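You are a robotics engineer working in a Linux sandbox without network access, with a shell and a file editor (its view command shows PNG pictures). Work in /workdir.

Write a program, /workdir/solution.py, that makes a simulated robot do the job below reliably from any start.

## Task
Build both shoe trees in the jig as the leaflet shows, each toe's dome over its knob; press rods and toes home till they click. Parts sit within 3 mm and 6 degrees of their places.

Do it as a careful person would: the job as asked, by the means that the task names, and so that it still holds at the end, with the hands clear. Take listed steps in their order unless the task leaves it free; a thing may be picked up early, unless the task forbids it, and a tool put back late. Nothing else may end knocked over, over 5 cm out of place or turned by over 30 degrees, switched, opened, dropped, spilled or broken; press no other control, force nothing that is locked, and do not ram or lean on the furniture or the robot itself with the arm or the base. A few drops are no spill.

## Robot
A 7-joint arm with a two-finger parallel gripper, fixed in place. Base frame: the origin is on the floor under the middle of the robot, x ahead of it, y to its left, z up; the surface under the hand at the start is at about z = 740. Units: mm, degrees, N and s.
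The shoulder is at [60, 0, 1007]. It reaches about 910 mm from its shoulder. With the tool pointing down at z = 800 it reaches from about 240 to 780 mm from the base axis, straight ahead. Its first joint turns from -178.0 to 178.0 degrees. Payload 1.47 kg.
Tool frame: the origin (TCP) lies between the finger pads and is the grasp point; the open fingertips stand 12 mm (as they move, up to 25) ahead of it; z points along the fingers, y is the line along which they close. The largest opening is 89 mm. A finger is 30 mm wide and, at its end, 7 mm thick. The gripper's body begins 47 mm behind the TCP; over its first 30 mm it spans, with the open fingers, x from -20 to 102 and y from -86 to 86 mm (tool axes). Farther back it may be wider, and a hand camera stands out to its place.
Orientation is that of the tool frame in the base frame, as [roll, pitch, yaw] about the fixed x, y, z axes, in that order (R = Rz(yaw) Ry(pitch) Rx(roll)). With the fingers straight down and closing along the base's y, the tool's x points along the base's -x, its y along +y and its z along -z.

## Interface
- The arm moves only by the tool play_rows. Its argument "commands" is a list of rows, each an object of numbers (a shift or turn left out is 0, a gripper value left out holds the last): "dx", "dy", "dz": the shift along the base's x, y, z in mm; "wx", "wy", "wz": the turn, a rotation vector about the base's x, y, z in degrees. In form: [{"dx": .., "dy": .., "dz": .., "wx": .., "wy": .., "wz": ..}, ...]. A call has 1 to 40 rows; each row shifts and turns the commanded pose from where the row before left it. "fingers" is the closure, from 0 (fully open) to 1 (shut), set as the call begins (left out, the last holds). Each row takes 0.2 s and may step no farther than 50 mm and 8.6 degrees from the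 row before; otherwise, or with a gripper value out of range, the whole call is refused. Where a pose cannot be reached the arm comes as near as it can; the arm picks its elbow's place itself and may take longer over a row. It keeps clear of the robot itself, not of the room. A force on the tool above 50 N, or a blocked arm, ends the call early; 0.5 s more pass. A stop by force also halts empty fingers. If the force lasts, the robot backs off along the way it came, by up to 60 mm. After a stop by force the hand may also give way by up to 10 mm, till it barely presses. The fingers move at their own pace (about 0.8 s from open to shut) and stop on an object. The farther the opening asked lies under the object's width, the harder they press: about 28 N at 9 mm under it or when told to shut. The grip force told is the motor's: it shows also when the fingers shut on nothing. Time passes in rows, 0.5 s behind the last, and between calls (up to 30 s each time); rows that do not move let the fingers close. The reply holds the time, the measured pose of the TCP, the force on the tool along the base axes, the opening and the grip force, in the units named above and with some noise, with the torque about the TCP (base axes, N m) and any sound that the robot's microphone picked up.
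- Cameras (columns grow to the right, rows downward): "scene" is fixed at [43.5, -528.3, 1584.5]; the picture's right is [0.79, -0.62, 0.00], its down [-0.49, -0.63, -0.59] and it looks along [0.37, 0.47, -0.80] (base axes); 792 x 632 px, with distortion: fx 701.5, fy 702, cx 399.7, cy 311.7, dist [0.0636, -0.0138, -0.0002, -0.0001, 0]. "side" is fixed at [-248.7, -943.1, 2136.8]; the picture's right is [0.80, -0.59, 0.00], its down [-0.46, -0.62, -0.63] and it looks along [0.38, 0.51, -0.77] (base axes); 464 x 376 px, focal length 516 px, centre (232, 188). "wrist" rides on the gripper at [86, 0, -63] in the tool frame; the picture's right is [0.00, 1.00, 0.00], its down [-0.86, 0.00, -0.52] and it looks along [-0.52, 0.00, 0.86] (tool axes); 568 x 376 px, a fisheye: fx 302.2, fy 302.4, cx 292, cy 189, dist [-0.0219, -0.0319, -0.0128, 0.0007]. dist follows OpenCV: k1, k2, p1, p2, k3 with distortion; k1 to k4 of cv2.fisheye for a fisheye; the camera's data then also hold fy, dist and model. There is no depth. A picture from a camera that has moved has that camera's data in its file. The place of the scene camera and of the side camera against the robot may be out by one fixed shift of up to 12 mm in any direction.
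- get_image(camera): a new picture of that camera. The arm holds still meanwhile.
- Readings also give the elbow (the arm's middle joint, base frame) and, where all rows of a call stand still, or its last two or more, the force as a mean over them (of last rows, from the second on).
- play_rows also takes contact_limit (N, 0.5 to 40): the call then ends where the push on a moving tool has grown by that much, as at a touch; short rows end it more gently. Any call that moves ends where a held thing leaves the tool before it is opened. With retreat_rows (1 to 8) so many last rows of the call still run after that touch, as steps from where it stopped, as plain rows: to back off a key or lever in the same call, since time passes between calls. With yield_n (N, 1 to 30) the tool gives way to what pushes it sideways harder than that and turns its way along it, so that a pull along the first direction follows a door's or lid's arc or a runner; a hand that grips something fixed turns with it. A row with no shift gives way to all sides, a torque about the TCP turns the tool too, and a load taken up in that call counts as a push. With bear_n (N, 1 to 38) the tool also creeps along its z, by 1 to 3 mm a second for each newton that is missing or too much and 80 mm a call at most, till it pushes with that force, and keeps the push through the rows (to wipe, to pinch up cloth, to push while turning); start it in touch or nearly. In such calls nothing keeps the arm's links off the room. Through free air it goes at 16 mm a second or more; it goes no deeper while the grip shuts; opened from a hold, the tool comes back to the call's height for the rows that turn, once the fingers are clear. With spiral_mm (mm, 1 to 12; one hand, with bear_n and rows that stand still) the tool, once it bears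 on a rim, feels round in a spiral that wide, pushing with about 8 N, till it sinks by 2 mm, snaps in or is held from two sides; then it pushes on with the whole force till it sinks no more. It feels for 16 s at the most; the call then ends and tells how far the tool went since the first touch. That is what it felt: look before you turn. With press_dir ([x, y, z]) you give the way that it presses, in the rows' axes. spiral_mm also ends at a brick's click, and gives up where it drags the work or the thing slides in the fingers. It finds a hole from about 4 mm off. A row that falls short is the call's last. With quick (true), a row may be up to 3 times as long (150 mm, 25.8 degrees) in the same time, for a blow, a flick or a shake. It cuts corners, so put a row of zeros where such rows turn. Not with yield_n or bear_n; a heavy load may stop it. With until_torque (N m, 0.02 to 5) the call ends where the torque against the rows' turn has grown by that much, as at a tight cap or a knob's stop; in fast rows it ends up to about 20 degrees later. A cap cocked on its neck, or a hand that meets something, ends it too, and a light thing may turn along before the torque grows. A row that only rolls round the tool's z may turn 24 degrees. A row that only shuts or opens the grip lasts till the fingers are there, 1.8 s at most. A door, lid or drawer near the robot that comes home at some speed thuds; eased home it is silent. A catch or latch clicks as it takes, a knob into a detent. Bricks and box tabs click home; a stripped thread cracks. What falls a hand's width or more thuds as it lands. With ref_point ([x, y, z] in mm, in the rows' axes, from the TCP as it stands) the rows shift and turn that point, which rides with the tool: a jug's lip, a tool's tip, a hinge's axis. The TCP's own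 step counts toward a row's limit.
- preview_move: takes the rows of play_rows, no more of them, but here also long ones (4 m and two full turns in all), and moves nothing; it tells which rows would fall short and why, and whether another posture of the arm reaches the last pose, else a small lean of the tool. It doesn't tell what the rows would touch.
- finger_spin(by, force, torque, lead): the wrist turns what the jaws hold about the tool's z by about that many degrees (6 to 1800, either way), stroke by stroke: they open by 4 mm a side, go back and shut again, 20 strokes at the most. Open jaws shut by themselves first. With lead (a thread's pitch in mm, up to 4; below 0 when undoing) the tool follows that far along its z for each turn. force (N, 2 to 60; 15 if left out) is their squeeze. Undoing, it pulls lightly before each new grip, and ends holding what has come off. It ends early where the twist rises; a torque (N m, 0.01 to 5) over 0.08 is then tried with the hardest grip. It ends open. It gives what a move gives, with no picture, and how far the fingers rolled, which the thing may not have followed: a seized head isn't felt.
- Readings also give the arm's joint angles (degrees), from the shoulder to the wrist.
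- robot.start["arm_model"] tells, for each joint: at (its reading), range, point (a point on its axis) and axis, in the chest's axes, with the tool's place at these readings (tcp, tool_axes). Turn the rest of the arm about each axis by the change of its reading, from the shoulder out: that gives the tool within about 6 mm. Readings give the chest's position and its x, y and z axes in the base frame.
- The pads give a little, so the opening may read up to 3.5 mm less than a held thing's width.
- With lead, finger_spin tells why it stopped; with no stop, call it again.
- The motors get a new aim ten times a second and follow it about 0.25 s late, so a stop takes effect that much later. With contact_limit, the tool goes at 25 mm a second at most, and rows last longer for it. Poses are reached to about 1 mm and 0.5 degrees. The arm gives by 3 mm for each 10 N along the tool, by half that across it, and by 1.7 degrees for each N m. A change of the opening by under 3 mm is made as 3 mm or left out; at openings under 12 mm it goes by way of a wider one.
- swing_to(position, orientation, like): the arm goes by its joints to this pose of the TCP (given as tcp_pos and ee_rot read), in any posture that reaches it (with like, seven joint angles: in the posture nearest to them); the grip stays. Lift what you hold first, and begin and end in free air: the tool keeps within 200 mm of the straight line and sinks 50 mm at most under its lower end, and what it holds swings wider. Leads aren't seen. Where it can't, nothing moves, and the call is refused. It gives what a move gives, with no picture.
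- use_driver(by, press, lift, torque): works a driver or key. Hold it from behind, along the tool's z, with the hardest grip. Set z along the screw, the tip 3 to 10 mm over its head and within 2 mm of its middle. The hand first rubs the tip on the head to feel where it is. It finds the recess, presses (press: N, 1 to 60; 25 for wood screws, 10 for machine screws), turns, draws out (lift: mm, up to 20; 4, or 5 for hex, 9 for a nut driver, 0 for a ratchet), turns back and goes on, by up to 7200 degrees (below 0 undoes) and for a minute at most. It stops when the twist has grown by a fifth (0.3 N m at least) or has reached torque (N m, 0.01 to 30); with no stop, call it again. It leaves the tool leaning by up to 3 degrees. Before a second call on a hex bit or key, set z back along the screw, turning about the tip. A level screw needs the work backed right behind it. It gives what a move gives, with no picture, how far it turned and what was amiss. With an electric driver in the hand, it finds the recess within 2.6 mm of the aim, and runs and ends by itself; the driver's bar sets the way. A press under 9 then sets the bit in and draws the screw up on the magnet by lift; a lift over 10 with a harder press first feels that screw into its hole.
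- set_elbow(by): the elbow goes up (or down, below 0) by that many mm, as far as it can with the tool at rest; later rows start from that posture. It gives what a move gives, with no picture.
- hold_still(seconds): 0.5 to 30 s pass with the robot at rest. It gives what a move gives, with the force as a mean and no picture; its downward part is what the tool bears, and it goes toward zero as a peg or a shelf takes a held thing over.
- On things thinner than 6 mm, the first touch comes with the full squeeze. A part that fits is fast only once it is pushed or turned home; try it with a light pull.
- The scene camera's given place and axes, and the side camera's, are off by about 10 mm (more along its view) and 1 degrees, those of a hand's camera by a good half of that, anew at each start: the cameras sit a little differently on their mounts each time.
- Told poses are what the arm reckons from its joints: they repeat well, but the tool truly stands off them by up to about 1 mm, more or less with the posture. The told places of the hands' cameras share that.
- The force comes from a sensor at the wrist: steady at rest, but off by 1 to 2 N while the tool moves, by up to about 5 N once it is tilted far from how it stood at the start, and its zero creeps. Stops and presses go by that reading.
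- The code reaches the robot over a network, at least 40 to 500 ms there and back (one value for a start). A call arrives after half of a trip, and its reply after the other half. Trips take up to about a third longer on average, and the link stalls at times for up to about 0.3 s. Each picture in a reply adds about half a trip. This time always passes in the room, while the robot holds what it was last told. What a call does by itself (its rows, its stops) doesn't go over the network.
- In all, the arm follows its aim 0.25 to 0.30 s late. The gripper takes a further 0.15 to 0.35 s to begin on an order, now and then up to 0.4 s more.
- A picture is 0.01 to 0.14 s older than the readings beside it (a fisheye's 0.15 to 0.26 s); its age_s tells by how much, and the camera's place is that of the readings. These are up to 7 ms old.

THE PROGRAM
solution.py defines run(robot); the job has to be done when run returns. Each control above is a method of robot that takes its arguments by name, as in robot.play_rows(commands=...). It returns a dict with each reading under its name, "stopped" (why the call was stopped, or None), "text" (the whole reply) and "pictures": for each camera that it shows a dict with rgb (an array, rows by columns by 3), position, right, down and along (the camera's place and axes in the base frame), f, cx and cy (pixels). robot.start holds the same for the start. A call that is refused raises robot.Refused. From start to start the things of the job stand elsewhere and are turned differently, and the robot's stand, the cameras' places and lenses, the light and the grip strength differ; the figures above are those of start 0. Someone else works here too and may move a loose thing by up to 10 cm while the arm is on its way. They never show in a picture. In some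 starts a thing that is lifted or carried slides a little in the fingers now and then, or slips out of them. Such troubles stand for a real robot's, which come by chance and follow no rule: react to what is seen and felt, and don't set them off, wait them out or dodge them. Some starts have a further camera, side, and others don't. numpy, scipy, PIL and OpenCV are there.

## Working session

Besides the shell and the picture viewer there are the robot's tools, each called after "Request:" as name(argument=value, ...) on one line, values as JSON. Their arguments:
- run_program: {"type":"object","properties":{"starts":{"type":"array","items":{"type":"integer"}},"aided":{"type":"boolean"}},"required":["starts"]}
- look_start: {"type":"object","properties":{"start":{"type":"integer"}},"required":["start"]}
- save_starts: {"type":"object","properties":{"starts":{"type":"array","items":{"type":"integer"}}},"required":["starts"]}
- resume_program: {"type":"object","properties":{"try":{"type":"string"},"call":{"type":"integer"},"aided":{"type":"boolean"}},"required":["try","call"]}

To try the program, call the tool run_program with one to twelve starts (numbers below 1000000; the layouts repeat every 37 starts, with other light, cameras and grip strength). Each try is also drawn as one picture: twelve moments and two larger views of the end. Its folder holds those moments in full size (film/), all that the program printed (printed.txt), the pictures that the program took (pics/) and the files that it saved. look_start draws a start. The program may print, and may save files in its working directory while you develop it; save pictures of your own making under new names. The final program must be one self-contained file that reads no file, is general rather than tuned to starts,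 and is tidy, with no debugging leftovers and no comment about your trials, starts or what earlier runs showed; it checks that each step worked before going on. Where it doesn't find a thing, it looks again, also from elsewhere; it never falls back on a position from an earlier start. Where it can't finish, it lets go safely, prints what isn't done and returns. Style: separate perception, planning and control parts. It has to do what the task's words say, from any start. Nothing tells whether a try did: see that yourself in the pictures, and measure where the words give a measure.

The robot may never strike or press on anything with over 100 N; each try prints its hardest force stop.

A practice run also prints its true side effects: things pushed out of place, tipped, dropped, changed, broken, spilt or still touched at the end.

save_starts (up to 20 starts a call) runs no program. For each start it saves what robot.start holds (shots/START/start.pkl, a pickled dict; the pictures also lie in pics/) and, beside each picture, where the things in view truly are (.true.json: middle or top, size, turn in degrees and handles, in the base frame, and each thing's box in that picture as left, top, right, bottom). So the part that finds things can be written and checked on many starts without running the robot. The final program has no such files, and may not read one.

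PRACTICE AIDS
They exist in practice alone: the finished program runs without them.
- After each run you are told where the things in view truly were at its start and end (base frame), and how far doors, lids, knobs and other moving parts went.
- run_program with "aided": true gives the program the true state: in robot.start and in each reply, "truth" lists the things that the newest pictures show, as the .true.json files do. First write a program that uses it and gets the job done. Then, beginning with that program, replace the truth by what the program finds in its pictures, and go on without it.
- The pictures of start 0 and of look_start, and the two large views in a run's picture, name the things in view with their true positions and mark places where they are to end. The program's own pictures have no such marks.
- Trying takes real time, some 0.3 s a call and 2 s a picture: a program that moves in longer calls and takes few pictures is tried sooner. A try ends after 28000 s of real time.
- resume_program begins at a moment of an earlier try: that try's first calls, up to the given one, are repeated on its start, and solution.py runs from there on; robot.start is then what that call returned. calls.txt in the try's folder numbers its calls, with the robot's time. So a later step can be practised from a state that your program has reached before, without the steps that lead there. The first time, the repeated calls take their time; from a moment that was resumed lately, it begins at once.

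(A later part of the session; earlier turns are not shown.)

```bash
cd /workdir && cat src/c_see.py
```

```text
# ======================================================================================
# Perception
# ======================================================================================

MOUNT = frame(np.array([[0, -0.85604, -0.51691], [1, 0, 0], [0, -0.51691, 0.85604]]), (86.2, 0, -63.7))


def fingertip(opening):
    """How far the fingertips stand ahead of the TCP; they swing forward as they shut."""
    return float(np.interp(opening, (0, 10, 22, 45, 67, 89), (23.5, 24.0, 24.2, 22.7, 18.3, 11.5)))


class Lens:
    """Maps points in a camera's frame to pixels, and pixels to rays."""

    def __init__(self, data):
        self.focal = np.array([data['f'], data.get('fy', data['f'])])
        self.middle = np.array([data['cx'], data['cy']])
        self.fisheye = data.get('model') == 'fisheye'
        dist = np.asarray(data.get('dist', np.zeros(5)), float)
        self.terms = np.r_[dist[3::-1], 1] if self.fisheye else np.r_[dist[4], dist[1], dist[0], 1]

    def project(self, points):
        off_axis = np.hypot(points[..., 0], points[..., 1]) + 1e-9
        r = np.minimum(np.arctan2(off_axis, points[..., 2]), 1.25)
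        r = r if self.fisheye else np.tan(r)
        return points[..., :2] * (r * np.polyval(self.terms, r * r) / off_axis)[..., None] * self.focal + self.middle

    def rays(self, pixels):
        xy = (np.asarray(pixels, float) - self.middle) / self.focal
        seen = np.linalg.norm(xy, axis=-1, keepdims=True) + 1e-9
        r = seen
        for _ in range(8):
            r = np.minimum(seen / np.polyval(self.terms, r * r), 1.25)
        angle = r if self.fisheye else np.arctan(r)
        return np.concatenate([xy / seen * np.sin(angle), np.cos(angle)], -1)


class Picture:
    """One picture with its camera's pose, and which of its pixels show the room and not the hand."""

    def __init__(self, data, tool=None, opening=None, mount_error=np.eye(4)):
        self.rgb = np.asarray(data['rgb'], np.float32)
        self.lens = Lens(data)
        axes = Rotation.from_matrix(np.array([data['right'], data['down'], data['along']]).T).as_matrix()
        self.told = frame(axes, data['position'])
        self.tool = None
        if tool is not None:
            self.tool = frame(axes @ MOUNT[:3, :3].T, tool[:3, 3])
            self.told = self.tool @ MOUNT
        self.opening = opening
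        self._masks = None
        self.correct(mount_error)

    def correct(self, mount_error):
        self.pose = self.told @ mount_error
        self.eye = self.pose[:3, 3]
        self.clear = np.ones(self.rgb.shape[:2], np.uint8)
        if self.lens.fisheye:
            rows, columns = np.indices(self.clear.shape)
            self.clear[np.hypot(columns - self.lens.middle[0], rows - self.lens.middle[1]) > 283] = 0
        if self.tool is not None:
            self._hide_fingers()

    def _hide_fingers(self):
        tip, inner = fingertip(self.opening), self.opening / 2
        parts = (((inner, inner + 7), (tip - 45, tip)), ((inner, inner + 13), (tip - 45, tip - 15)),
                 ((inner, inner + 24), (tip - 60, tip - 36)))
        for side, (ys, zs) in itertools.product((-1, 1), parts):
            corners = list(itertools.product((-16, 16), side * np.array(ys), zs))
            self.clear[self.covered([apply(self.tool, corners)], 2)] = 0

    def covered(self, solids, margin=0):
        """The pixels that convex solids cover."""
        mask = np.zeros(self.rgb.shape[:2], np.uint8)
        for points in solids:
            outline = self.project(along_loop(rim_of(points, self.eye), count=60)[0]).round().astype(np.int32)
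            cv2.fillPoly(mask, [outline], 1)
            cv2.polylines(mask, [outline], True, 1, 2 * margin + 1)
        return mask > 0

    def project(self, points):
        return self.lens.project(apply(inverse(self.pose), points))

    def on_level(self, pixels, z):
        """Where the rays through these pixels meet the level plane at height z."""
        rays = self.lens.rays(pixels) @ self.pose[:3, :3].T
        return self.eye + rays * ((z - self.eye[2]) / np.minimum(rays[..., 2:], -1e-3))

    def sample(self, image, pixels, outside=0):
        columns, rows = np.moveaxis(np.rint(pixels).astype(int), -1, 0)
        inside = (columns >= 0) & (columns < image.shape[1]) & (rows >= 0) & (rows < image.shape[0])
        return np.where(inside, image[rows * inside, columns * inside], outside)

    def shows(self, points):
        return self.sample(self.clear, self.project(points)) > 0

    def has_view_of(self, point):
        return bool(self.shows(point)) and angle_between(point - self.eye, self.pose[:3, 2]) < 48

    def mask(self, *colours):
        if self._masks is None:
            self._masks = colour_masks(self.rgb)
        return np.any([self._masks[colour] for colour in colours], axis=0)


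def colour_masks(rgb):
    """Sorts pixels by their colour against that of the table top, the bluest large surface; that takes out the light's tint."""
    logs = np.log(cv2.GaussianBlur(rgb, (0, 0), 0.9) + 4)
    red, blue, light = logs[..., 0] - logs[..., 1], logs[..., 2] - logs[..., 1], logs.mean(2)
    lit = light >= min(3.8, np.median(light))
    bluest = lit & (np.abs(blue - red - np.percentile((blue - red)[lit], 93)) < 0.08)
    red, blue, level = red - np.median(red[bluest]), blue - np.median(blue[bluest]), np.median(light[bluest])
    table = (np.hypot(red, blue) < 0.09) & (light > level - 0.6)
    weight = cv2.blur(table.astype(np.float32), (61, 61))
    around = (cv2.blur(light * table, (61, 61)) + 0.02 * level) / (weight + 0.02)
    ruddy = red > 0.19 - 0.55 * blue
    dark = (light < around - 0.42) & (np.hypot(red - 0.08, blue + 0.08) < 0.2)
    return dict(table=table & ~dark, dark=dark,
                green=(red < -0.08) & (blue < -0.09) & (red + blue < -0.27),
                wood=ruddy & (red > 0.33) & (red < 0.4 - 1.1 * blue),
                beige=~ruddy & (red > 0.2) & (blue < -0.3) & (blue > -0.68),
                brass=~ruddy & (red > 0.1) & (blue <= -0.68),
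                grey=~table & ~dark & (np.hypot(red - 0.15, blue + 0.15) < 0.14))


# ---- Fitting a shape to the edges in pictures ----------------------------------------

# For each cue, the weights of log red, green and blue in a measure that falls across its outline.
CUES = dict(wood=(1, -1, 0), green=(-1, 1, 0), beige=(0.6, 0.2, -0.8), brass=(0, 0.6, -0.6),
            paper=(0.8, 0, -0.5), dark=(-0.15, -0.15, -0.15), any=(0, 0, 0))


def rim_of(points, eye):
    """The corners of a convex solid that make its outline as seen from the eye, in order."""
    ahead = unit(points.mean(0) - eye)
    right = unit(np.cross(ahead, X if abs(ahead[0]) < 0.7 else Y))
    rays = points - eye
    flat = np.c_[rays @ right, rays @ np.cross(ahead, right)] / np.maximum(rays @ ahead, 1.0)[:, None]
    return points[cv2.convexHull(np.float32(flat * 1000), returnPoints=False).ravel()]


def along_loop(corners, step=None, count=None):
    """Evenly spaced points on a closed outline, with its direction at each."""
    sides = np.roll(corners, -1, 0) - corners
    ends = np.cumsum(np.linalg.norm(sides, axis=1) + 1e-9)
    count = count or max(8, int(ends[-1] / step))
    at = (np.arange(count) + 0.5) * ends[-1] / count
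    side = np.searchsorted(ends, at)
    direction = unit(sides[side])
    return corners[side] + sides[side] - direction * (ends[side] - at)[:, None], direction


def behind(points, rim, eye):
    """Which of the points lie, as seen from the eye, inside the outline given by a rim."""
    planes = unit(np.cross(rim - eye, np.roll(rim, -1, 0) - eye))
    planes *= np.sign(planes @ (rim.mean(0) - eye))[:, None]
    return (unit(points - eye) @ planes.T).min(1) > -0.006


def model_edges(shape, eye):
    """Points on the edges that show from the eye, each edge's direction, a point inside it, and its cue."""
    step = max(0.012 * distance(eye, shape.centre), 1.0)
    rims = [rim_of(points, eye) for points, _ in shape.solids]
    found = []
    for k, (solid, cue) in enumerate(shape.solids):
        points, directions = along_loop(rims[k], step)
        keep = np.ones(len(points), bool)
        for other in set(range(len(rims))) - {k}:
            if other > 0 or shape is HEEL:
                keep &= ~behind(points, rims[other], eye)
        found.append((points[keep], directions[keep], solid.mean(0), cue))
    for marking in shape.markings:
        middle = marking.corners.mean(0)
        if unit(eye - middle) @ marking.normal > 0.3:
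            found.append((*along_loop(marking.corners, step * 0.7), middle, marking.cue))
    return [np.vstack([np.broadcast_to(CUES[part[3]] if k == 3 else part[k], part[0].shape) for part in found])
            for k in range(4)]


def find_edges(picture, pixels, normals, cues, reach):
    """Looks along each normal for the edge that suits the cue: its offset in pixels, and whether there is one."""
    steps = np.arange(-reach - 3, reach + 3.01, 0.5)
    grid = (pixels[:, None] + normals[:, None] * steps[None, :, None]).astype(np.float32)
    across = (normals[:, None, ::-1] * (1, -1)).astype(np.float32)
    colours = sum(cv2.remap(picture.rgb, grid + k * across, None, cv2.INTER_LINEAR, borderMode=cv2.BORDER_REPLICATE)
                  for k in (-1, 0, 1)) / 3
    slope = np.linalg.norm(gaussian_filter1d(colours, 1.5, axis=1, order=1), axis=2)
    logs = np.log(gaussian_filter1d(colours, 1.0, axis=1) + 6)
    change = logs[:, 2:-10] - logs[:, 10:-2]
    fall = np.where(cues.any(1)[:, None], np.einsum('nsc,nc->ns', change, cues), np.abs(change).mean(2) / 2)
    inner = slope[:, 6:-6]
    peaks = (inner >= slope[:, 5:-7]) & (inner >= slope[:, 7:-5]) & (fall > 0.05)
    merit = peaks * np.sqrt(inner) * np.minimum(fall, 0.25) * (1 - 0.5 * (steps[6:-6] / reach) ** 2)
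    best, rows = merit.argmax(1) + 6, np.arange(len(pixels))
    left, top, right = slope[rows, best - 1], slope[rows, best], slope[rows, best + 1]
    offsets = steps[best] + 0.5 * np.clip(0.5 * (left - right) / (left - 2 * top + right - 1e-9), -1, 1)
    return offsets, (merit.max(1) > 0) & (picture.sample(picture.clear, pixels + normals * offsets[:, None]) > 0)


@dataclass
class Match:
    """The edges of one shape found in one picture."""
    points: np.ndarray
    pixels: np.ndarray
    normals: np.ndarray
    sought: int


def blocked(eye, points, things):
    """Which points are hidden from the eye by the boxes of things."""
    hidden = np.zeros(len(points), bool)
    for pose, half in (box for thing in things for box in thing.boxes):
        start, ends = apply(inverse(pose), eye), apply(inverse(pose), points)
        crossings = (np.array([-half, half])[:, None] - start) / (ends - start + 1e-9)
        enter, leave = crossings.min(0).max(1), crossings.max(0).min(1)
        hidden |= (enter < leave) & (enter < 1) & (leave > 0)
    return hidden


def match_edges(picture, shape, in_camera, reach, others=()):
    points, directions, insides, cues = model_edges(shape, inverse(in_camera)[:3, 3])
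    pixels, ahead, inside = (picture.lens.project(apply(in_camera, p)) for p in (points, points + 0.2 * directions, insides))
    normals = unit((ahead - pixels)[:, ::-1] * (1, -1))
    normals *= np.where(np.sum(normals * (pixels - inside), 1) < 0, -1, 1)[:, None]
    seen = np.all([picture.sample(picture.clear, pixels + k * normals) > 0 for k in (-2, 0, 2)], axis=0)
    seen &= ~blocked(picture.eye, apply(picture.pose @ in_camera, points), others)
    points, pixels, normals, cues = points[seen], pixels[seen], normals[seen], cues[seen]
    if not seen.any():
        return Match(points, pixels, normals, 0)
    offsets, found = find_edges(picture, pixels, normals, cues, reach)
    return Match(points[found], (pixels + normals * offsets[:, None])[found], normals[found], len(points))


@dataclass
class Fit:
    values: np.ndarray
    support: float             # the share of the edges in view that were found where they should be
    edges: int                 # how many edge points those are
    sought: int                # and how many were in view


def fit_edges(pictures, shape, in_cameras, spreads, reaches, start=None, others=()):
    """Finds the parameters that lay a shape on its edges in each picture.

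    in_cameras(values) gives the shape's pose in each camera; spreads tells how far each value may be from 0.
    One more value is fitted along with them: by how many pixels blur makes outlines look wider.
    """
    spreads = np.r_[spreads, 0.4]
    values = np.zeros(len(spreads)) if start is None else np.r_[start, 0]

    def misses(at):
        return at[-1] + np.concatenate([np.sum((picture.lens.project(apply(pose, match.points)) - match.pixels) * match.normals, 1)
                                        for picture, pose, match in zip(pictures, in_cameras(at), matches)])

    for reach in reaches:
        matches = [match_edges(picture, shape, pose, reach, others) for picture, pose in zip(pictures, in_cameras(values))]
        miss = misses(values)
        slopes = np.array([(misses(values + 0.01 * step) - miss) / 0.01 for step in np.eye(len(values))]).T
        step = np.zeros(len(values))
        for scale in np.geomspace(reach / 2, max(0.5, reach / 6), 5):
            weights = 1 / (1 + ((miss + slopes @ step) / scale) ** 2) / max(1.0, reach / 4) ** 2
            firmness = slopes.T @ (slopes * weights[:, None]) + np.diag(spreads ** -2.0)
            step = -np.linalg.solve(firmness, slopes.T @ (weights * miss) + values / spreads ** 2)
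        values = values + step
    good, sought = float(np.sum(1 / (1 + (misses(values) / 1.5) ** 4))), sum(match.sought for match in matches)
    return Fit(values, good / max(1, sought), int(good), sought)


def refine(pictures, shape, pose, spreads, reaches, others=(), axes=np.eye(4)):
    """Improves a pose by shifts along, and turns about, the given axes through the shape's centre."""
    pivot = frame(axes[:3, :3], apply(pose, shape.centre))
    rest = inverse(pivot) @ pose
    to_cameras = [inverse(picture.pose) @ pivot for picture in pictures]
    fit = fit_edges(pictures, shape, lambda values: [to_camera @ nudge(values) @ rest for to_camera in to_cameras],
                    spreads, reaches, others=others)
    return pivot @ nudge(fit.values) @ rest, fit


def calibrate(pictures, jig_pose, mount_error):
    """Finds how the hand's camera sits on its mount, and the jig's pose, from several pictures of the jig."""
    known = np.r_[mount_error[:3, 3], rotation_between(np.eye(4), mount_error)]
    views = [inverse(picture.told) @ jig_pose for picture in pictures]

    def in_cameras(values):
        return [inverse(nudge(values[:6] + values[12 + 6 * k:18 + 6 * k])) @ view @ nudge(values[6:12])
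                for k, view in enumerate(views)]

    spreads = np.r_[10, 10, 10, 1, 1, 1, 30, 30, 1.0, 0.05, 0.05, 10, np.tile([0.3, 0.3, 0.3, 0.04, 0.04, 0.04], len(views))]
    fit = fit_edges(pictures, JIG, in_cameras, spreads, (30, 20, 10, 5, 3, 2, 2),
                    np.r_[known, np.zeros(len(spreads) - 6)])
    return nudge(fit.values[:6]), jig_pose @ nudge(fit.values[6:12]), fit


# ---- Finding things without knowing where they are -----------------------------------

def blobs(mask, smallest):
    """The connected patches of a mask, each with its holes filled, as (pixels, outline)."""
    closed = cv2.morphologyEx(mask.astype(np.uint8), cv2.MORPH_CLOSE, np.ones((3, 3), np.uint8))
    for outline in cv2.findContours(closed, cv2.RETR_EXTERNAL, cv2.CHAIN_APPROX_NONE)[0]:
        if cv2.contourArea(outline) >= smallest:
            yield cv2.drawContours(np.zeros_like(closed), [outline], -1, 1, -1)


def guesses(picture, patch, shape, rest, count):
    """The poses of a shape, resting in a given way, whose outlines lie best on a patch's rim."""
    unknown = picture.clear == 0
    inward = cv2.distanceTransform(patch, cv2.DIST_L2, 3)
    outward = cv2.distanceTransform(((patch == 0) & ~unknown).astype(np.uint8), cv2.DIST_L2, 3)
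    inside = np.argwhere(patch)[:, ::-1]
    middle = inside.mean(0)
    seeds = inside[((inside - inside[0]) % max(1, int(np.sqrt(len(inside)) / 14)) == 0).all(1)]
    height = apply(shape.resting(rest, 0, 0, 0), shape.centre)[2]
    spot = picture.on_level(middle, height)
    size = shape.radius * picture.lens.focal[0] / distance(picture.eye, spot)
    cost = np.where(unknown, 0.1, np.minimum(inward / size, 0.2) + np.minimum(2 * outward / size, 0.6))
    found = []
    for yaw in range(0, 360 if not shape.round else 180 if rest == 'lying' else 1, 12):
        rim = rim_of(apply(shape.resting(rest, *spot[:2], yaw), shape.points), picture.eye)
        outline = along_loop(picture.project(rim), count=36)[0] - middle
        costs = picture.sample(cost, seeds[:, None] + outline, 0.15).mean(1)
        found.append((costs.min(), *picture.on_level(seeds[costs.argmin()], height)[:2], yaw))
    chosen = []
    for guess in sorted(found):
        if all(abs(wrap(other[3] - guess[3])) > 30 for other in chosen):
            chosen.append(guess)
    return [shape.resting(rest, *guess[1:]) for guess in chosen[:count]]


def find_jig(picture):
    """The best pose for the jig in a picture, with its fit; None where nothing green is of its size."""
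    green = picture.mask('green') & (picture.clear > 0)
    near_green = cv2.dilate(green.astype(np.uint8), np.ones((7, 7), np.uint8))
    best = None
    for patch in blobs(near_green, 300):
        spots = picture.on_level(np.argwhere((patch > 0) & green)[:, ::-1], TABLE_Z + PLATE_HEIGHT)
        middle, sides, angle = cv2.minAreaRect(np.float32(spots[:, :2]))
        if not (150 < max(sides) < 330 and 70 < min(sides) < 170):
            continue
        for yaw in angle + np.array([0, 180]) + (90 if sides[1] > sides[0] else 0):
            pose, fit = refine([picture], JIG, shift(*middle, TABLE_Z) @ turn(Z, yaw),
                               (30, 30, 10, 0.5, 0.5, 20), (16, 8, 4, 3, 2))
            if best is None or fit.support > best[1].support:
                best = shift(*pose[:2, 3], TABLE_Z) @ turn(Z, heading(pose[:, 0])), fit
    return best


def find_table(pictures):
    """The outline of the blue table top, as far as the pictures show it."""
    spots = []
    for picture in pictures:
        blue = cv2.erode((picture.mask('table') & (picture.clear > 0)).astype(np.uint8), np.ones((9, 9), np.uint8))
        for patch in blobs(blue, 15000):
            spots.append(picture.on_level(np.argwhere(patch)[::7, ::-1], TABLE_Z))
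    return cv2.convexHull(np.float32(np.vstack(spots)[:, :2])) if spots else None


def inside_by(outline, point):
    return cv2.pointPolygonTest(outline, (float(point[0]), float(point[1])), True)


def find_leaflet(pictures, jig):
    """The leaflet's pose, from the straight line near the jig along which paper meets the table; or None."""
    spots = []
    for picture in pictures:
        by_table = cv2.dilate(picture.mask('table').astype(np.uint8), np.ones((5, 5), np.uint8)) > 0
        paper = cv2.morphologyEx(picture.mask('grey').astype(np.uint8), cv2.MORPH_OPEN, np.ones((3, 3), np.uint8))
        for patch in blobs(paper & picture.clear, 1200):
            spots.append(picture.on_level(np.argwhere((patch > 0) & by_table)[:, ::-1], TABLE_Z))
    if not spots:
        return None
    spots = np.unique((np.vstack(spots) / 3).round(), axis=0) * 3
    best = 25, None
    for yaw in np.arange(-40, 40):
        local = apply(inverse(jig @ turn(Z, yaw)), spots)
        for y in np.arange(-330, -70, 3):
            cells = np.unique((local[np.abs(local[:, 1] - y) < 3, 0] / 6).round()) * 6
            cells = cells[np.abs(cells - np.median(cells)) < 0.75 * LEAFLET_WIDTH] if len(cells) else cells
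            if len(cells) > best[0]:
                best = len(cells), jig @ turn(Z, yaw) @ shift((cells[1] + cells[-2]) / 2, y) @ turn(X, LEAFLET_LEAN)
    return None if best[1] is None else refine(pictures, LEAFLET, best[1], (30, 30, 0.3, 0.1, 0.1, 30), (6, 3, 2))[0]


def overlap(thing, other):
    """Whether either thing has its middle inside the other."""
    return any(np.all((low <= point) & (point <= high))
               for a, b in ((thing, other), (other, thing))
               for point in [apply(inverse(a.pose), b.centre)] for low, high in a.shape.boxes)


def patches_of(picture, shapes, known, table):
    """The patches on the table that have the shapes' colour and about their size, and are none of the known things."""
    colours = picture.mask(*shapes[0].colours) & (picture.clear > 0)
    colours &= ~picture.covered([solid for thing in known for solid in thing.solids], 2)
    for patch in blobs(colours, 12):
        middle = np.argwhere(patch)[:, ::-1].mean(0)
        spot = picture.on_level(middle, TABLE_Z + 15)
        area = patch.sum() * (distance(spot, picture.eye) / picture.lens.focal[0]) ** 2
        slant = angle_between(spot - picture.eye, -Z)
        if slant < 62 and inside_by(table, spot) > -25 and any(0.3 < area / shape.area < 3.5 for shape in shapes):
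            yield slant, picture, patch


def explain(pictures, picture, patch, shapes, known):
    """The resting thing that best accounts for a patch, and how well, from 0 to 1."""
    def judged(shape, rest, pose, views, reaches):
        pose, fit = refine(views, shape, pose, shape.freedom(pose), reaches, known * (len(views) > 1))
        outline = picture.covered(Thing(shape, pose).solids) & (picture.clear > 0)
        shared = np.sum(outline & (patch > 0))
        likeness = (shared / max(1, outline.sum()) * shared / patch.sum()) ** 0.35
        return fit.support * likeness * (1.0 if rest == 'upright' else shape.toppled), shape, rest, pose

    def score_of(trial):
        return trial[0]

    trials = [judged(shape, rest, pose, [picture], (8, 4, 2)) for shape in shapes for rest in shape.rests
              for pose in guesses(picture, patch, shape, rest, 8 if shape is HEEL and rest == 'upright' else 2)]
    views = [view for view in pictures if view is picture or view.has_view_of(max(trials, key=score_of)[3][:3, 3])]
    trials = [judged(*trial[1:], views, (4, 2)) for trial in sorted(trials, key=score_of)[-4:]]
    score, shape, _, pose = max(trials, key=score_of)
    return Thing(shape, pose), score


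def find_things(pictures, shapes, known, table, least=0.55):
    """The things of these shapes, all of one colour, that rest on the table beside the known ones; the surest first."""
    found = []
    patches = [patch for picture in pictures for patch in patches_of(picture, shapes, known, table)]
    for _, picture, patch in sorted(patches, key=lambda entry: entry[0]):
        taken = picture.covered([solid for thing, score in found if score > 0.7 for solid in thing.solids], 2)
        if np.sum(patch & ~taken) > 0.35 * patch.sum():
            found.append(explain(pictures, picture, patch & ~taken, shapes, known))
    chosen = []
    for thing, score in sorted(found, key=lambda entry: -entry[1]):
        if score > least and not any(overlap(thing, other) for other in known + chosen):
            chosen.append(thing)
    return chosen


def presence(pictures, thing):
    """The share of a thing's outline, as far as it is in view, that has its colour in the best of the pictures."""
    shares = []
    for picture in pictures:
        outline = picture.covered(thing.solids) & (picture.clear > 0)
        if picture.has_view_of(thing.centre) and outline.any():
            shares.append(picture.mask(*thing.shape.colours)[outline].mean())
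    return float(np.mean(shares)) if shares else 0.0


def racked(shape, rack):
    """The rods or springs as they would stand in the rack."""
    y, z = (-RACK_ROW, 5 + ROD_LENGTH / 2) if shape is ROD else (RACK_ROW, RACK_HEIGHT + SPRING_LENGTH / 2)
    return [Thing(shape, rack @ shift(x, y, z), 'racked') for x in RACK_PLACES]


def find_rack(pictures, known, table):
    """The rack, turned so that its rods are in the right row; or None."""
    for rack in find_things(pictures, [RACK], known, table):
        rack.pose = max((rack.pose, rack.pose @ turn(Z, 180)),
                        key=lambda pose: sum(presence(pictures, rod) for rod in racked(ROD, pose)))
        return rack
    return None
```

```bash
cd /workdir && cat src/d_plan.py
```

```text
# ======================================================================================
# Planning
# ======================================================================================

class ArmModel:
    """The arm's kinematics, for many postures at once, with the elbow kept on top."""

    def __init__(self, start):
        model = start['arm_model']
        chest = frame(np.array(start['chest axes']).T, start['chest position'])
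        self.zero = np.array(model['at'])
        self.points = apply(chest, model['point'])
        self.axes = unit(np.array(model['axis']) @ chest[:3, :3].T)
        self.crosses = np.cross(np.eye(3), self.axes[:, None])
        self.tool = chest @ frame(Rotation.from_matrix(np.array(model['tool_axes']).T).as_matrix(), model['tcp'])
        self.shoulder = self.points[0]
        # Well inside the joints' ranges, and short of a stretched elbow.
        self.low, self.high = (np.array(model['range']) + (12, -12)).T
        self.low[3], self.high[3] = 36.0, 168.0
        self.low[4], self.high[4] = -125.0, 125.0

    def forward(self, joints):
        """The tool's poses, and a point on and the direction of each joint's axis."""
        angles = np.radians(np.atleast_2d(joints) - self.zero)[..., None, None]
        turns = np.eye(3) + np.sin(angles) * self.crosses + (1 - np.cos(angles)) * (self.crosses @ self.crosses)
        link = np.tile(np.eye(4), (len(angles), 1, 1))
        points, axes = np.empty((2, len(angles), 7, 3))
        for k in range(7):
            points[:, k], axes[:, k] = link[:, :3, :3] @ self.points[k] + link[:, :3, 3], link[:, :3, :3] @ self.axes[k]
            link[:, :3, :3] = link[:, :3, :3] @ turns[:, k]
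            link[:, :3, 3] = points[:, k] - link[:, :3, :3] @ self.points[k]
        return link @ self.tool, points, axes

    def solve_near(self, poses, near):
        """Joint angles for the poses, next to the given ones; not a number where there are none."""
        joints, found = np.array(near, float), np.full((len(poses), 7), np.nan)
        joints[:, 2] = 0.0
        wrists = poses[:, :3, 3] - 247 * poses[:, :3, 2] - self.shoulder
        open_ = np.flatnonzero((np.linalg.norm(wrists, axis=1) < 725) & ~np.isnan(joints[:, 0]))
        for _ in range(25):
            if not len(open_):
                break
            reached, points, axes = self.forward(joints[open_])
            twist = Rotation.from_matrix(poses[open_, :3, :3] @ reached[:, :3, :3].swapaxes(1, 2)).as_rotvec()
            error = np.c_[(poses[open_] - reached)[:, :3, 3] / 300, twist]
            there = np.abs(error).max(1) < 5e-4
            found[open_[there]] = joints[open_[there]]
            slopes = np.concatenate([np.cross(axes, reached[:, None, :3, 3] - points) / 300, axes], 2)
            slopes[:, 2] = 0
            steps = (slopes @ np.linalg.solve(slopes.swapaxes(1, 2) @ slopes + 1e-4 * np.eye(6), error[..., None]))[..., 0]
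            joints[open_] += np.degrees(steps) / np.maximum(1.0, 2 * np.abs(steps).max(1, keepdims=True))
            joints[:, 3] = np.maximum(joints[:, 3], self.low[3] - 5)
            open_ = open_[~there]
        found[:, 6] = wrap(found[:, 6])
        found[np.any((found < self.low) | (found > self.high), axis=1)] = np.nan
        return found

    def solve(self, poses):
        """Joint angles for the poses; not a number where they are out of reach."""
        bearings = heading((poses[:, :3, 3] - 247 * poses[:, :3, 2] - self.shoulder).T)
        found = np.full((len(poses), 7), np.nan)
        for twist, bend in ((0, 60), (0, -30)):
            open_ = np.isnan(found[:, 0])
            near = np.tile([0.0, 20, 0, 110, twist, bend, 0], (open_.sum(), 1))
            near[:, 0] = bearings[open_]
            rest = self.forward(near)[0][:, :3, :3].swapaxes(1, 2) @ poses[open_, :3, :3]
            near[:, 6] = np.degrees(np.arctan2(rest[:, 1, 0] - rest[:, 0, 1], rest[:, 0, 0] + rest[:, 1, 1]))
            found[open_] = self.solve_near(poses[open_], near)
        return found

    def forearm(self, joints):
        """The centres of balls of 48 mm radius that fill the arm from its elbow to its wrist; both bulge to one side."""
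        _, points, axes = self.forward(joints)
        elbow, wrist, hinge, along, across = points[:, 3], points[:, 4], axes[:, 3], axes[:, 4], axes[:, 5]
        centres = [wrist - back * along for back in range(0, 271, 45)]
        centres += [wrist - back * along - out * across for back, out in ((0, 35), (0, 66), (45, 66), (90, 52), (130, 25))]
        centres += [wrist - 265 * along - 60 * hinge, elbow - 80 * hinge, elbow, points[:, 6] - 97 * axes[:, 6]]
        return np.stack(centres, 1)

    @staticmethod
    def strain(joints):
        """A cost for postures near a joint's end, a stretched elbow or a straight wrist."""
        _, _, _, elbow, twist, bend, roll = np.abs(joints).T
        excess = (roll - 120) / 30, (55 - elbow) / 15, (elbow - 152) / 15, (20 - bend) / 8, (twist - 80) / 30
        return np.maximum(excess, 0).sum(0)


def finger_balls(opening):
    """Balls (x, y, z, radius) in the tool frame that fill the fingers."""
    tip, inner = fingertip(opening), opening / 2
    balls = []
    for side in (-1, 1):
        balls += [(x, side * (inner + 3.5), tip - 2.0, 2.0) for x in (-13.5, 13.5)]
        balls += [(x, side * (inner + 3.5), tip - z, 3.5) for x in (-12, -4, 4, 12) for z in (3.5, 12)]
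        balls += [(x, side * (inner + 6.5), tip - z, 6.5) for x in (-9, 0, 9) for z in (22, 32)]
    return np.array(balls)


def body_balls(opening):
    """Likewise for the fingers' links, the gripper's body, the camera and the wrist."""
    tip, inner = fingertip(opening), opening / 2
    balls = [(0, 0, -135, 45), (0, 0, -175, 48), (0, 0, -215, 46), (0, 0, -260, 50), (88, 0, -68, 21), (60, 0, -98, 14)]
    for side in (-1, 1):
        balls += [(x, side * (inner + 11), tip - 45, 9) for x in (-7, 7)]
        balls += [(0, side * (inner + 28), tip - 60, 13), (0, side * (inner / 2 + 40), -80, 14), (0, side * 50, -165, 14)]
        balls += [(0, side * y, -67, 20) for y in (9, 28)] + [(0, side * 22, -100, 30)]
        balls += [(-50, side * 12, z, 19) for z in (-88, -120)]
    return np.array(balls, float)


def hand_balls(opening):
    return np.vstack([finger_balls(opening), body_balls(opening)])


def balls_of(shape, pose):
    """Balls that fill a shape at a pose."""
    low, high = shape.points.min(0), shape.points.max(0)
    radius = min(9.0, (high - low).min() / 2)
    lines = [np.linspace(a + radius, b - radius, int((b - a - radius) / 14) + 1) for a, b in zip(low, high)]
    centres = np.array(list(itertools.product(*lines)))
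    return np.c_[apply(pose, centres), np.full(len(centres), radius)]


class Obstacles:
    """The boxes of things, which the hand and what it holds keep clear of."""

    def __init__(self, things):
        self.boxes = [box for thing in things for box in thing.boxes]

    def gaps(self, centres, radii):
        """For each set of balls, the least room to a box, up to 30 mm."""
        least = np.full(len(centres), 30.0)
        middles = centres.mean(1)
        sizes = (np.linalg.norm(centres - middles[:, None], axis=2) + radii).max(1, initial=0)
        for pose, half in self.boxes:
            near = box_distance(middles, pose, half) < sizes + 30
            least[near] = np.minimum(least[near], (box_distance(centres[near], pose, half) - radii).min(1))
        return least

    def room(self, poses, balls):
        """For each pose of the tool, the room between balls in its frame and the boxes."""
        return self.gaps(balls[:, :3] @ poses[:, :3, :3].swapaxes(1, 2) + poses[:, None, :3, 3], balls[:, 3])

    def forearm_room(self, arm, joints):
        """Likewise for the forearm in each posture, less an allowance for the elbow, which wanders."""
        centres = arm.forearm(joints)
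        return np.minimum(self.gaps(centres, 48.0 + 14), centres[..., 2].min(1) - 48 - 14 - TABLE_Z)


def lowest(poses, balls):
    """For each pose of the tool, the height of the lowest point of balls in its frame."""
    return (poses[:, 2, :3] @ balls[:, :3].T - balls[:, 3]).min(1) + poses[:, 2, 3]


def box_distance(points, pose, half):
    excess = np.abs((points - pose[:3, 3]) @ pose[:3, :3]) - half
    return np.linalg.norm(np.maximum(excess, 0), axis=-1) + np.minimum(excess.max(-1), 0)


ROOM = 22.0                    # the hand passes things at this distance


class Router:
    """Finds ways through free air."""

    def __init__(self, arm):
        self.arm = arm

    def raised(self, joints, height):
        """A posture with the tool turned alike but lifted to a height, drawn in or out as far as reach demands."""
        pose = self.arm.forward(joints)[0][0]
        if pose[2, 3] >= height:
            return joints
        inward = unit((self.arm.shoulder - pose[:3, 3]) * (1, 1, 0))
        poses = np.array([moved(pose, (height - pose[2, 3]) * Z + pull * inward) for pull in (0, 20, 45, 80, 130, -40, -90)])
        found = self.arm.solve_near(poses, [joints] * len(poses))
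        found = found[np.abs(found[:, 6] - joints[6]) < 90]
        return found[0] if len(found) else joints

    def straightened(self, leg, point):
        """A leg with the tool turned alike but a point of its frame going straight, if the arm can do that."""
        poses = self.arm.forward(leg)[0]
        path = poses[:, :3, :3] @ point + poses[:, :3, 3]
        poses[:, :3, 3] += np.linspace(path[0], path[-1], len(path)) - path
        found = self.arm.solve_near(poses, leg)
        return found if np.all(np.abs(np.diff(found, axis=0)) < 5) else leg

    def is_clear(self, way, obstacles, balls, height):
        """Whether a way has room all along, and this height over the table; near its ends, no less than at them."""
        poses = self.arm.forward(way)[0]
        for room in ((lowest(poses, balls) - TABLE_Z) * ROOM / height, obstacles.room(poses, balls),
                     obstacles.forearm_room(self.arm, way) + 10):
            needed = [room[end] - 2 + np.linalg.norm(poses[:, :3, 3] - poses[end, :3, 3], axis=1) / 10 for end in (0, -1)]
            if room[-1] < 0 or np.any(room < np.minimum(ROOM, np.minimum(*needed))):
                return False
        return True

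    def route(self, start, goal, obstacles, balls, carried=None):
        """Postures along the lowest clear way from one posture to another; None if there is none.

        A thing that is carried, given by its centre in the tool frame, goes straight and low, so that it cannot fall far.
        """
        over_table = 88 if carried is None else 55
        if not self.is_clear(goal[None], obstacles, balls, over_table):
            return None
        heights = (750, 820, 850, 880, 915, 955, 1000, 1050, 1110, 1190, 1280)
        leaving, arriving = ({height: self.raised(end, height) for height in heights} for end in (start, goal))
        overhead = np.array([(start[0] + goal[0]) / 2, -5, 0, 95, 0, 85, (start[6] + goal[6]) / 2])
        pairs = sorted(itertools.product(heights, heights), key=lambda pair: sum(pair) + 0.3 * max(pair))
        tried = set()
        for detour, (first, last) in itertools.product(([], [overhead]), pairs):
            stations = np.array([start, leaving[first], *detour, arriving[last], goal])
            if stations.tobytes() in tried:
                continue
            tried.add(stations.tobytes())
            legs = [np.linspace(a, b, 2 + int(np.abs(a - b).max() / 1.5)) for a, b in zip(stations, stations[1:])]
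            ways = [legs] if carried is None else [[self.straightened(leg, carried) for leg in legs], legs]
            for way in map(np.vstack, ways):
                if self.is_clear(way, obstacles, balls, over_table):
                    return way
        return None


def tool_down(yaw, lean=0.0):
    """The tool pointing down with its camera towards the yaw, and leaning its fingers that way by so much."""
    return turn(Z, yaw) @ turn(Y, -lean) @ turn(X, 180)


def looking_at(target, yaw, lean, range_):
    """The tool's pose that has a point in the middle of the hand camera's picture."""
    tool = tool_down(yaw, lean)
    return moved(tool, target - apply(tool @ MOUNT, (0, 0, range_)))


# ---- Grips, and how to get a thing from one pose to another with them ----------------

BACK_OFF = 75.0                # the hand comes and goes along its fingers, from this far back
REGRASP_COST = 3.0


@dataclass
class Grip:
    pose: np.ndarray           # the tool in the thing's frame
    width: float               # of the thing between the pads
    opening: float             # of the fingers as they come and go
    cost: float
    fits: bool = True          # whether the thing may be built in with this grip, or only handled


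def grips_at(point, closing, leans, width, opening, depth, cost=0.0, aside=0.0, fits=True, both_ways=True):
    """Grips that have a point of the thing so deep between the pads, and so far aside towards their leading corner.

    The pads close along the heading given; with no lean the fingers point along the thing's -z.
    """
    grips = []
    for yaw, lean in itertools.product((closing + 90, closing - 90)[:1 + both_ways], leans):
        tool = moved(tool_down(yaw, lean), point) @ shift(aside * np.sign(lean), 0, depth - fingertip(width))
        grips.append(Grip(tool, width, opening, cost + min(abs(lean), 45) / 40 * fits, fits))
    return grips


def either_side(*leans):
    return sorted({side * lean for lean in leans for side in (-1, 1)})


def leaves_room(shape, grip):
    """Whether the gripper's body stays clear of the thing that it holds."""
    balls = body_balls(grip.opening)
    return (np.linalg.norm(apply(grip.pose, balls[:, :3])[:, None] - shape.points, axis=2) - balls[:, 3:]).min() > 3


def make_grips():
    all_round = range(-180, 180, 15)
    slight, strong, square = either_side(0, 10, 20), either_side(30, 45), either_side(90)
    heel = (grips_at((0, -4, -12), 0, slight + strong, 54, 72, 12)
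            + grips_at((0, 9, -14), 90, slight + strong, 60.5, 78, 10, cost=1.5)
            + grips_at((0, -4, -32), 0, all_round, 54, 72, 10, cost=1.0, fits=False)
            + grips_at((0, 2.5, -42), 90, either_side(*range(60, 181, 15)), 46.5, 66, 10, cost=1.0, fits=False))
    for side in (-1, 1):
        heel += grips_at((-5.2 * side, 2.1, -40), 62 * side, either_side(*range(45, 136, 15)), 54.6, 72, 14, cost=1.5, fits=False)
    toe = (grips_at((0, -8, 76), 0, slight, 74, 88.8, 10)
           + grips_at((0, -7, 60), 0, strong, 76, 88.8, 10)
           + grips_at((0, -2, 84), 90, slight, 37, 60, 14, cost=2.0, fits=False)
           + grips_at((0, -7, 55), 0, range(-180, 180, 10), 77, 88.8, 10, cost=0.5, fits=False)
           + grips_at((0, -5, 55), 0, either_side(40, 50, 60, 70), 77, 88.8, 7, cost=1.5, aside=-6, fits=False)
           + grips_at((0, 1, 45), 90, either_side(45, 60, 75), 45, 66, 14, cost=1.5, fits=False))
    for roll in either_side(10, 17, 24, 30):
        rolled = grips_at((0, -7, 35), roll, either_side(*range(45, 136, 15)), 77, 88.8, 9 + abs(roll) / 6, 1 + abs(roll) / 8, fits=False)
        toe += [grip for grip in rolled if grip.pose[1, 2] > 0]
    rod = (grips_at((0, 0, 42), 0, slight + strong, 7, 20, 14, both_ways=False)
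           + grips_at((0, 0, 12), 0, square, 7, 20, 2.3, cost=1.0, both_ways=False))
    spring = (grips_at((0, 0, 12), 0, slight + strong, 13.6, 26, 10, both_ways=False)
              + grips_at((0, 0, 5), 0, square, 13.6, 26, 5, cost=1.0, both_ways=False))
    ferrule = (grips_at((0, 0, 0), 0, [0], 16, 28, 4.3, both_ways=False)
               + grips_at((0, 0, 0), 0, square, 16, 28, 6, cost=1.5, both_ways=False))
    for lean, aside, depth in ((10, 6, 2.8), (20, 8, 2.0), (45, 11, 2.2)):
        ferrule += grips_at((0, 0, 0), 0, either_side(lean), 16, 28, depth, lean / 40, aside, both_ways=False)
    return {shape: [grip for grip in grips if leaves_room(shape, grip)]
            for shape, grips in ((HEEL, heel), (TOE, toe), (ROD, rod), (SPRING, spring), (FERRULE, ferrule))}


GRIPS = make_grips()


def alike_poses(shape, pose):
    """The poses in which a shape fills the same place."""
    if not shape.round:
        return pose[None]
    across = np.cross(pose[:3, 2], Z)
    if np.linalg.norm(across) > 0.5:
        pose = pose @ turn(Z, heading(across @ pose[:3, :3]))
    return np.array([pose @ turn(X, flip) @ turn(Z, spin) for flip in (0, 180) for spin in range(0, 360, 15)])


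@dataclass
class Transfer:
    """The next move for a thing: the tool's pose that takes it, the grip, and whether that grip can build it in."""
    tool: np.ndarray
    grip: Grip
    final: bool
    cost: float


class Planner:
    """Chooses grips, and places to put a thing down for a new grip, among the things as they stand."""

    def __init__(self, arm, obstacles, table, failed):
        """The last are poses of the tool that have not worked out, and are to be avoided."""
        self.arm, self.obstacles, self.table, self.failed = arm, obstacles, table, failed

    def tool_costs(self, tools, width, opening, rise):
        """What it costs to take or leave a thing with the tool at each pose; infinite where it cannot be done."""
        costs = np.full(len(tools), np.inf)
        fingers, body = np.vstack([finger_balls(width), finger_balls(opening)]), body_balls(opening)
        left = np.flatnonzero((tools[:, 2, 2] < 0.1) & (lowest(tools, fingers) > TABLE_Z + 0.9)
                              & (lowest(tools, body) > TABLE_Z + 8))
        joints = self.arm.solve(tools[left])
        strain = self.arm.strain(joints)
        for stations in (tools[left] @ shift(z=-BACK_OFF), shift(z=rise) @ tools[left]):
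            others = self.arm.solve_near(stations, joints)
            strain = np.maximum(strain, self.arm.strain(others)) + np.where(np.abs(others - joints).max(1) < 45, 0, np.nan)
        left, joints, strain = (values[~np.isnan(strain)] for values in (left, joints, strain))
        room = self.obstacles.forearm_room(self.arm, joints)
        for way in ([tools[left] @ shift(z=-back) for back in np.linspace(0, BACK_OFF, 4)]
                    + [shift(z=up) @ tools[left] for up in (rise / 2, rise)]):
            room = np.minimum.reduce([room, self.obstacles.room(way, fingers), self.obstacles.room(way, body) - 3])
        tight = np.minimum(room, lowest(tools[left], body) - TABLE_Z - 5)
        costs[left] = np.where(room > 1.5, strain + np.maximum(0, 12 - tight) / 5 + (1 + tools[left, 2, 2]), np.inf)
        for tool in self.failed:
            costs += 3 * (np.linalg.norm((tools - tool)[:, :3] * (60, 60, 60, 1), axis=(1, 2)) < 35)
        return costs

    def grip_costs(self, poses, grips, rise):
        """The same for a thing at each pose (rows) and each grip (columns)."""
        costs = np.empty((len(poses), len(grips)))
        for size in {(grip.width, grip.opening) for grip in grips}:
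            columns = [k for k, grip in enumerate(grips) if (grip.width, grip.opening) == size]
            tools = poses[:, None] @ np.array([grips[k].pose for k in columns])
            costs[:, columns] = self.tool_costs(tools.reshape(-1, 4, 4), *size, rise).reshape(len(poses), -1)
        return costs

    def free_spots(self, shape, near, count=8):
        """Open places on the table within easy reach, each with a cost for a long way there and for the table's edge."""
        grid = np.mgrid[-700:701:25, -700:701:25].reshape(2, -1).T
        spots = np.c_[grid + self.arm.shoulder[:2], np.full(len(grid), TABLE_Z + 10)]
        reach = np.linalg.norm(grid, axis=1)
        edge = np.array([inside_by(self.table, spot) for spot in spots])
        room = np.min([box_distance(spots, *box) for box in self.obstacles.boxes], axis=0)
        costs = (np.maximum(0, 200 - edge) / 45) ** 2 + np.linalg.norm((spots - near)[:, :2], axis=1) / 200
        merit = np.minimum(room, 140) - np.abs(reach - 520) / 4 - 15 * costs
        merit[(room < shape.radius + 10) | (edge < shape.radius + 15) | (reach < 330) | (reach > 700)] = -np.inf
        chosen = []
        while len(chosen) < count and np.isfinite(merit.max()):
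            chosen.append((spots[merit.argmax()], costs[merit.argmax()]))
            merit[np.linalg.norm(spots - chosen[-1][0], axis=1) < 70] = -np.inf
        return chosen

    def places(self, shape, near, rests, yaws):
        """Poses for a thing at the open places, and their costs."""
        choices = list(itertools.product(self.free_spots(shape, near), rests, yaws))
        return ([shape.resting(rest, *spot[:2], yaw) for (spot, _), rest, yaw in choices],
                np.array([cost for (_, cost), _, _ in choices]))

    def fitting_costs(self, shape, goal, rise):
        grips = GRIPS[shape]
        costs = self.grip_costs(alike_poses(shape, goal), grips, rise).min(0)
        return np.where([grip.fits for grip in grips], costs, np.inf)

    def stopovers(self, shape, near, fitting):
        """Poses to put a thing down in, the cost of finishing from each, and that of finishing with each grip."""
        rests = ['upright'] * (shape is not ROD and shape is not SPRING) if shape.round else list(shape.rests)[:3]
        poses, reaching = self.places(shape, near, rests, [0] if shape.round else range(0, 360, 20))
        if not poses:
            return poses, reaching, fitting
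        alike = np.array([alike_poses(shape, pose) for pose in poses])
        costs = self.grip_costs(alike.reshape(-1, 4, 4), GRIPS[shape], 30).reshape(*alike.shape[:2], -1).min(1)
        own, holding = np.array([grip.cost for grip in GRIPS[shape]]), fitting
        for _ in range(3):
            standing = (costs + own + holding).min(1) + REGRASP_COST + reaching
            holding = np.minimum(fitting, (costs + standing[:, None]).min(0))
        return poses, standing, holding

    def transfer(self, thing, lift, goal, rise):
        """The best way to take up a thing that is to go to the goal; None if there is none."""
        grips, poses = GRIPS[thing.shape], alike_poses(thing.shape, thing.pose)
        taking = self.grip_costs(poses, grips, lift) + [grip.cost for grip in grips]
        fitting = holding = self.fitting_costs(thing.shape, goal, rise)
        if (taking + fitting).min() > taking.min() + REGRASP_COST:
            holding = self.stopovers(thing.shape, thing.centre, fitting)[2]
        costs = taking + holding
        pose, grip = np.unravel_index(costs.argmin(), costs.shape)
        if np.isinf(costs[pose, grip]):
            return None
        return Transfer(poses[pose] @ grips[grip].pose, grips[grip], holding[grip] == fitting[grip], costs[pose, grip])

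    def leaving(self, shape, held, grip, poses, rise):
        """For a thing held at a pose in the tool frame: the cost of leaving it at each pose, and the tool's pose."""
        tools = np.array([alike_poses(shape, pose) for pose in poses]) @ inverse(held)
        costs = self.tool_costs(tools.reshape(-1, 4, 4), grip.width, grip.opening, rise).reshape(len(poses), -1)
        return costs.min(1), tools[np.arange(len(poses)), costs.argmin(1)]

    def setting_down(self, shape, held, grip, poses, costs):
        """The tool's pose that leaves a held thing at the best of the poses, which have their own costs; or None."""
        if not poses:
            return None
        efforts, tools = self.leaving(shape, held, grip, [moved(pose, 4 * Z) for pose in poses], 30)
        costs = efforts + np.minimum(costs, 50)
        return moved(tools[costs.argmin()], -4 * Z) if np.isfinite(costs.min()) else None

    def stopover(self, shape, held, grip, near, goal, rise):
        """The same where the thing is to be taken on to the goal with a new grip."""
        return self.setting_down(shape, held, grip, *self.stopovers(shape, near, self.fitting_costs(shape, goal, rise))[:2])

    def parking(self, shape, held, grip, near):
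        """The same where it only has to be got rid of."""
        rests = ['lying'] if shape is ROD else list(shape.rests)[:3]
        return self.setting_down(shape, held, grip, *self.places(shape, near, rests, range(0, 360, 30)))

    def pressing(self, point, tool):
        """The pose, turned little from the tool's, in which the shut fingertips rest on a point; or None."""
        tools = np.array([moved(tool_down(yaw, lean), point) @ shift(z=-fingertip(0))
                          for yaw in range(0, 360, 15) for lean in (0, 8)])
        costs = self.tool_costs(tools, 0, 0, 20) + [np.linalg.norm(rotation_between(tool, other)) / 90 for other in tools]
        costs[1::2] += 2
        return tools[costs.argmin()] if np.isfinite(costs.min()) else None

    def dragging(self, thing):
        """For a thing that cannot be gripped where it is: the tool's pose that presses on it, and a pull into the open."""
        shape, balls = thing.shape, balls_of(thing.shape, np.eye(4))
        pulls = np.array([length * turn(Z, yaw)[:3, 0] for length in (50, 80, 120) for yaw in range(0, 360, 20)])
        ways = np.array([[moved(thing.pose, share * pull) for share in (0, 0.25, 0.5, 0.75, 1)] for pull in pulls])
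        room = self.obstacles.room(ways.reshape(-1, 4, 4), balls).reshape(len(pulls), -1)
        costs = np.array([self.grip_costs(alike_poses(shape, way[-1])[::3], GRIPS[shape], 30).min() for way in ways])
        costs = np.minimum(costs, 10) + np.linalg.norm(pulls, axis=1) / 60 - room[:, -1] / 10
        costs += [np.maximum(0, distance(thing.centre + pull, self.arm.shoulder) - 720) / 30 for pull in pulls]
        for k in np.argsort(costs):
            if room[k].min() < min(room[k, 0] - 1, 3) or inside_by(self.table, thing.centre + pulls[k]) < 70:
                continue
            point = thing.top_over(thing.centre - unit(pulls[k]) * 0.6 * (thing.centre[2] - TABLE_Z))
            tools = np.array([moved(tool_down(yaw, lean), point) @ shift(13 * (lean > 0), 0, -fingertip(0))
                              for yaw in range(0, 360, 15) for lean in (0, 20, 35, 50)])
            efforts = self.tool_costs(tools, 0, 0, 20) + self.tool_costs(shift(*pulls[k]) @ tools, 0, 0, 20)
            if np.isfinite(efforts.min()):
                return tools[efforts.argmin()], pulls[k]
        return None
```

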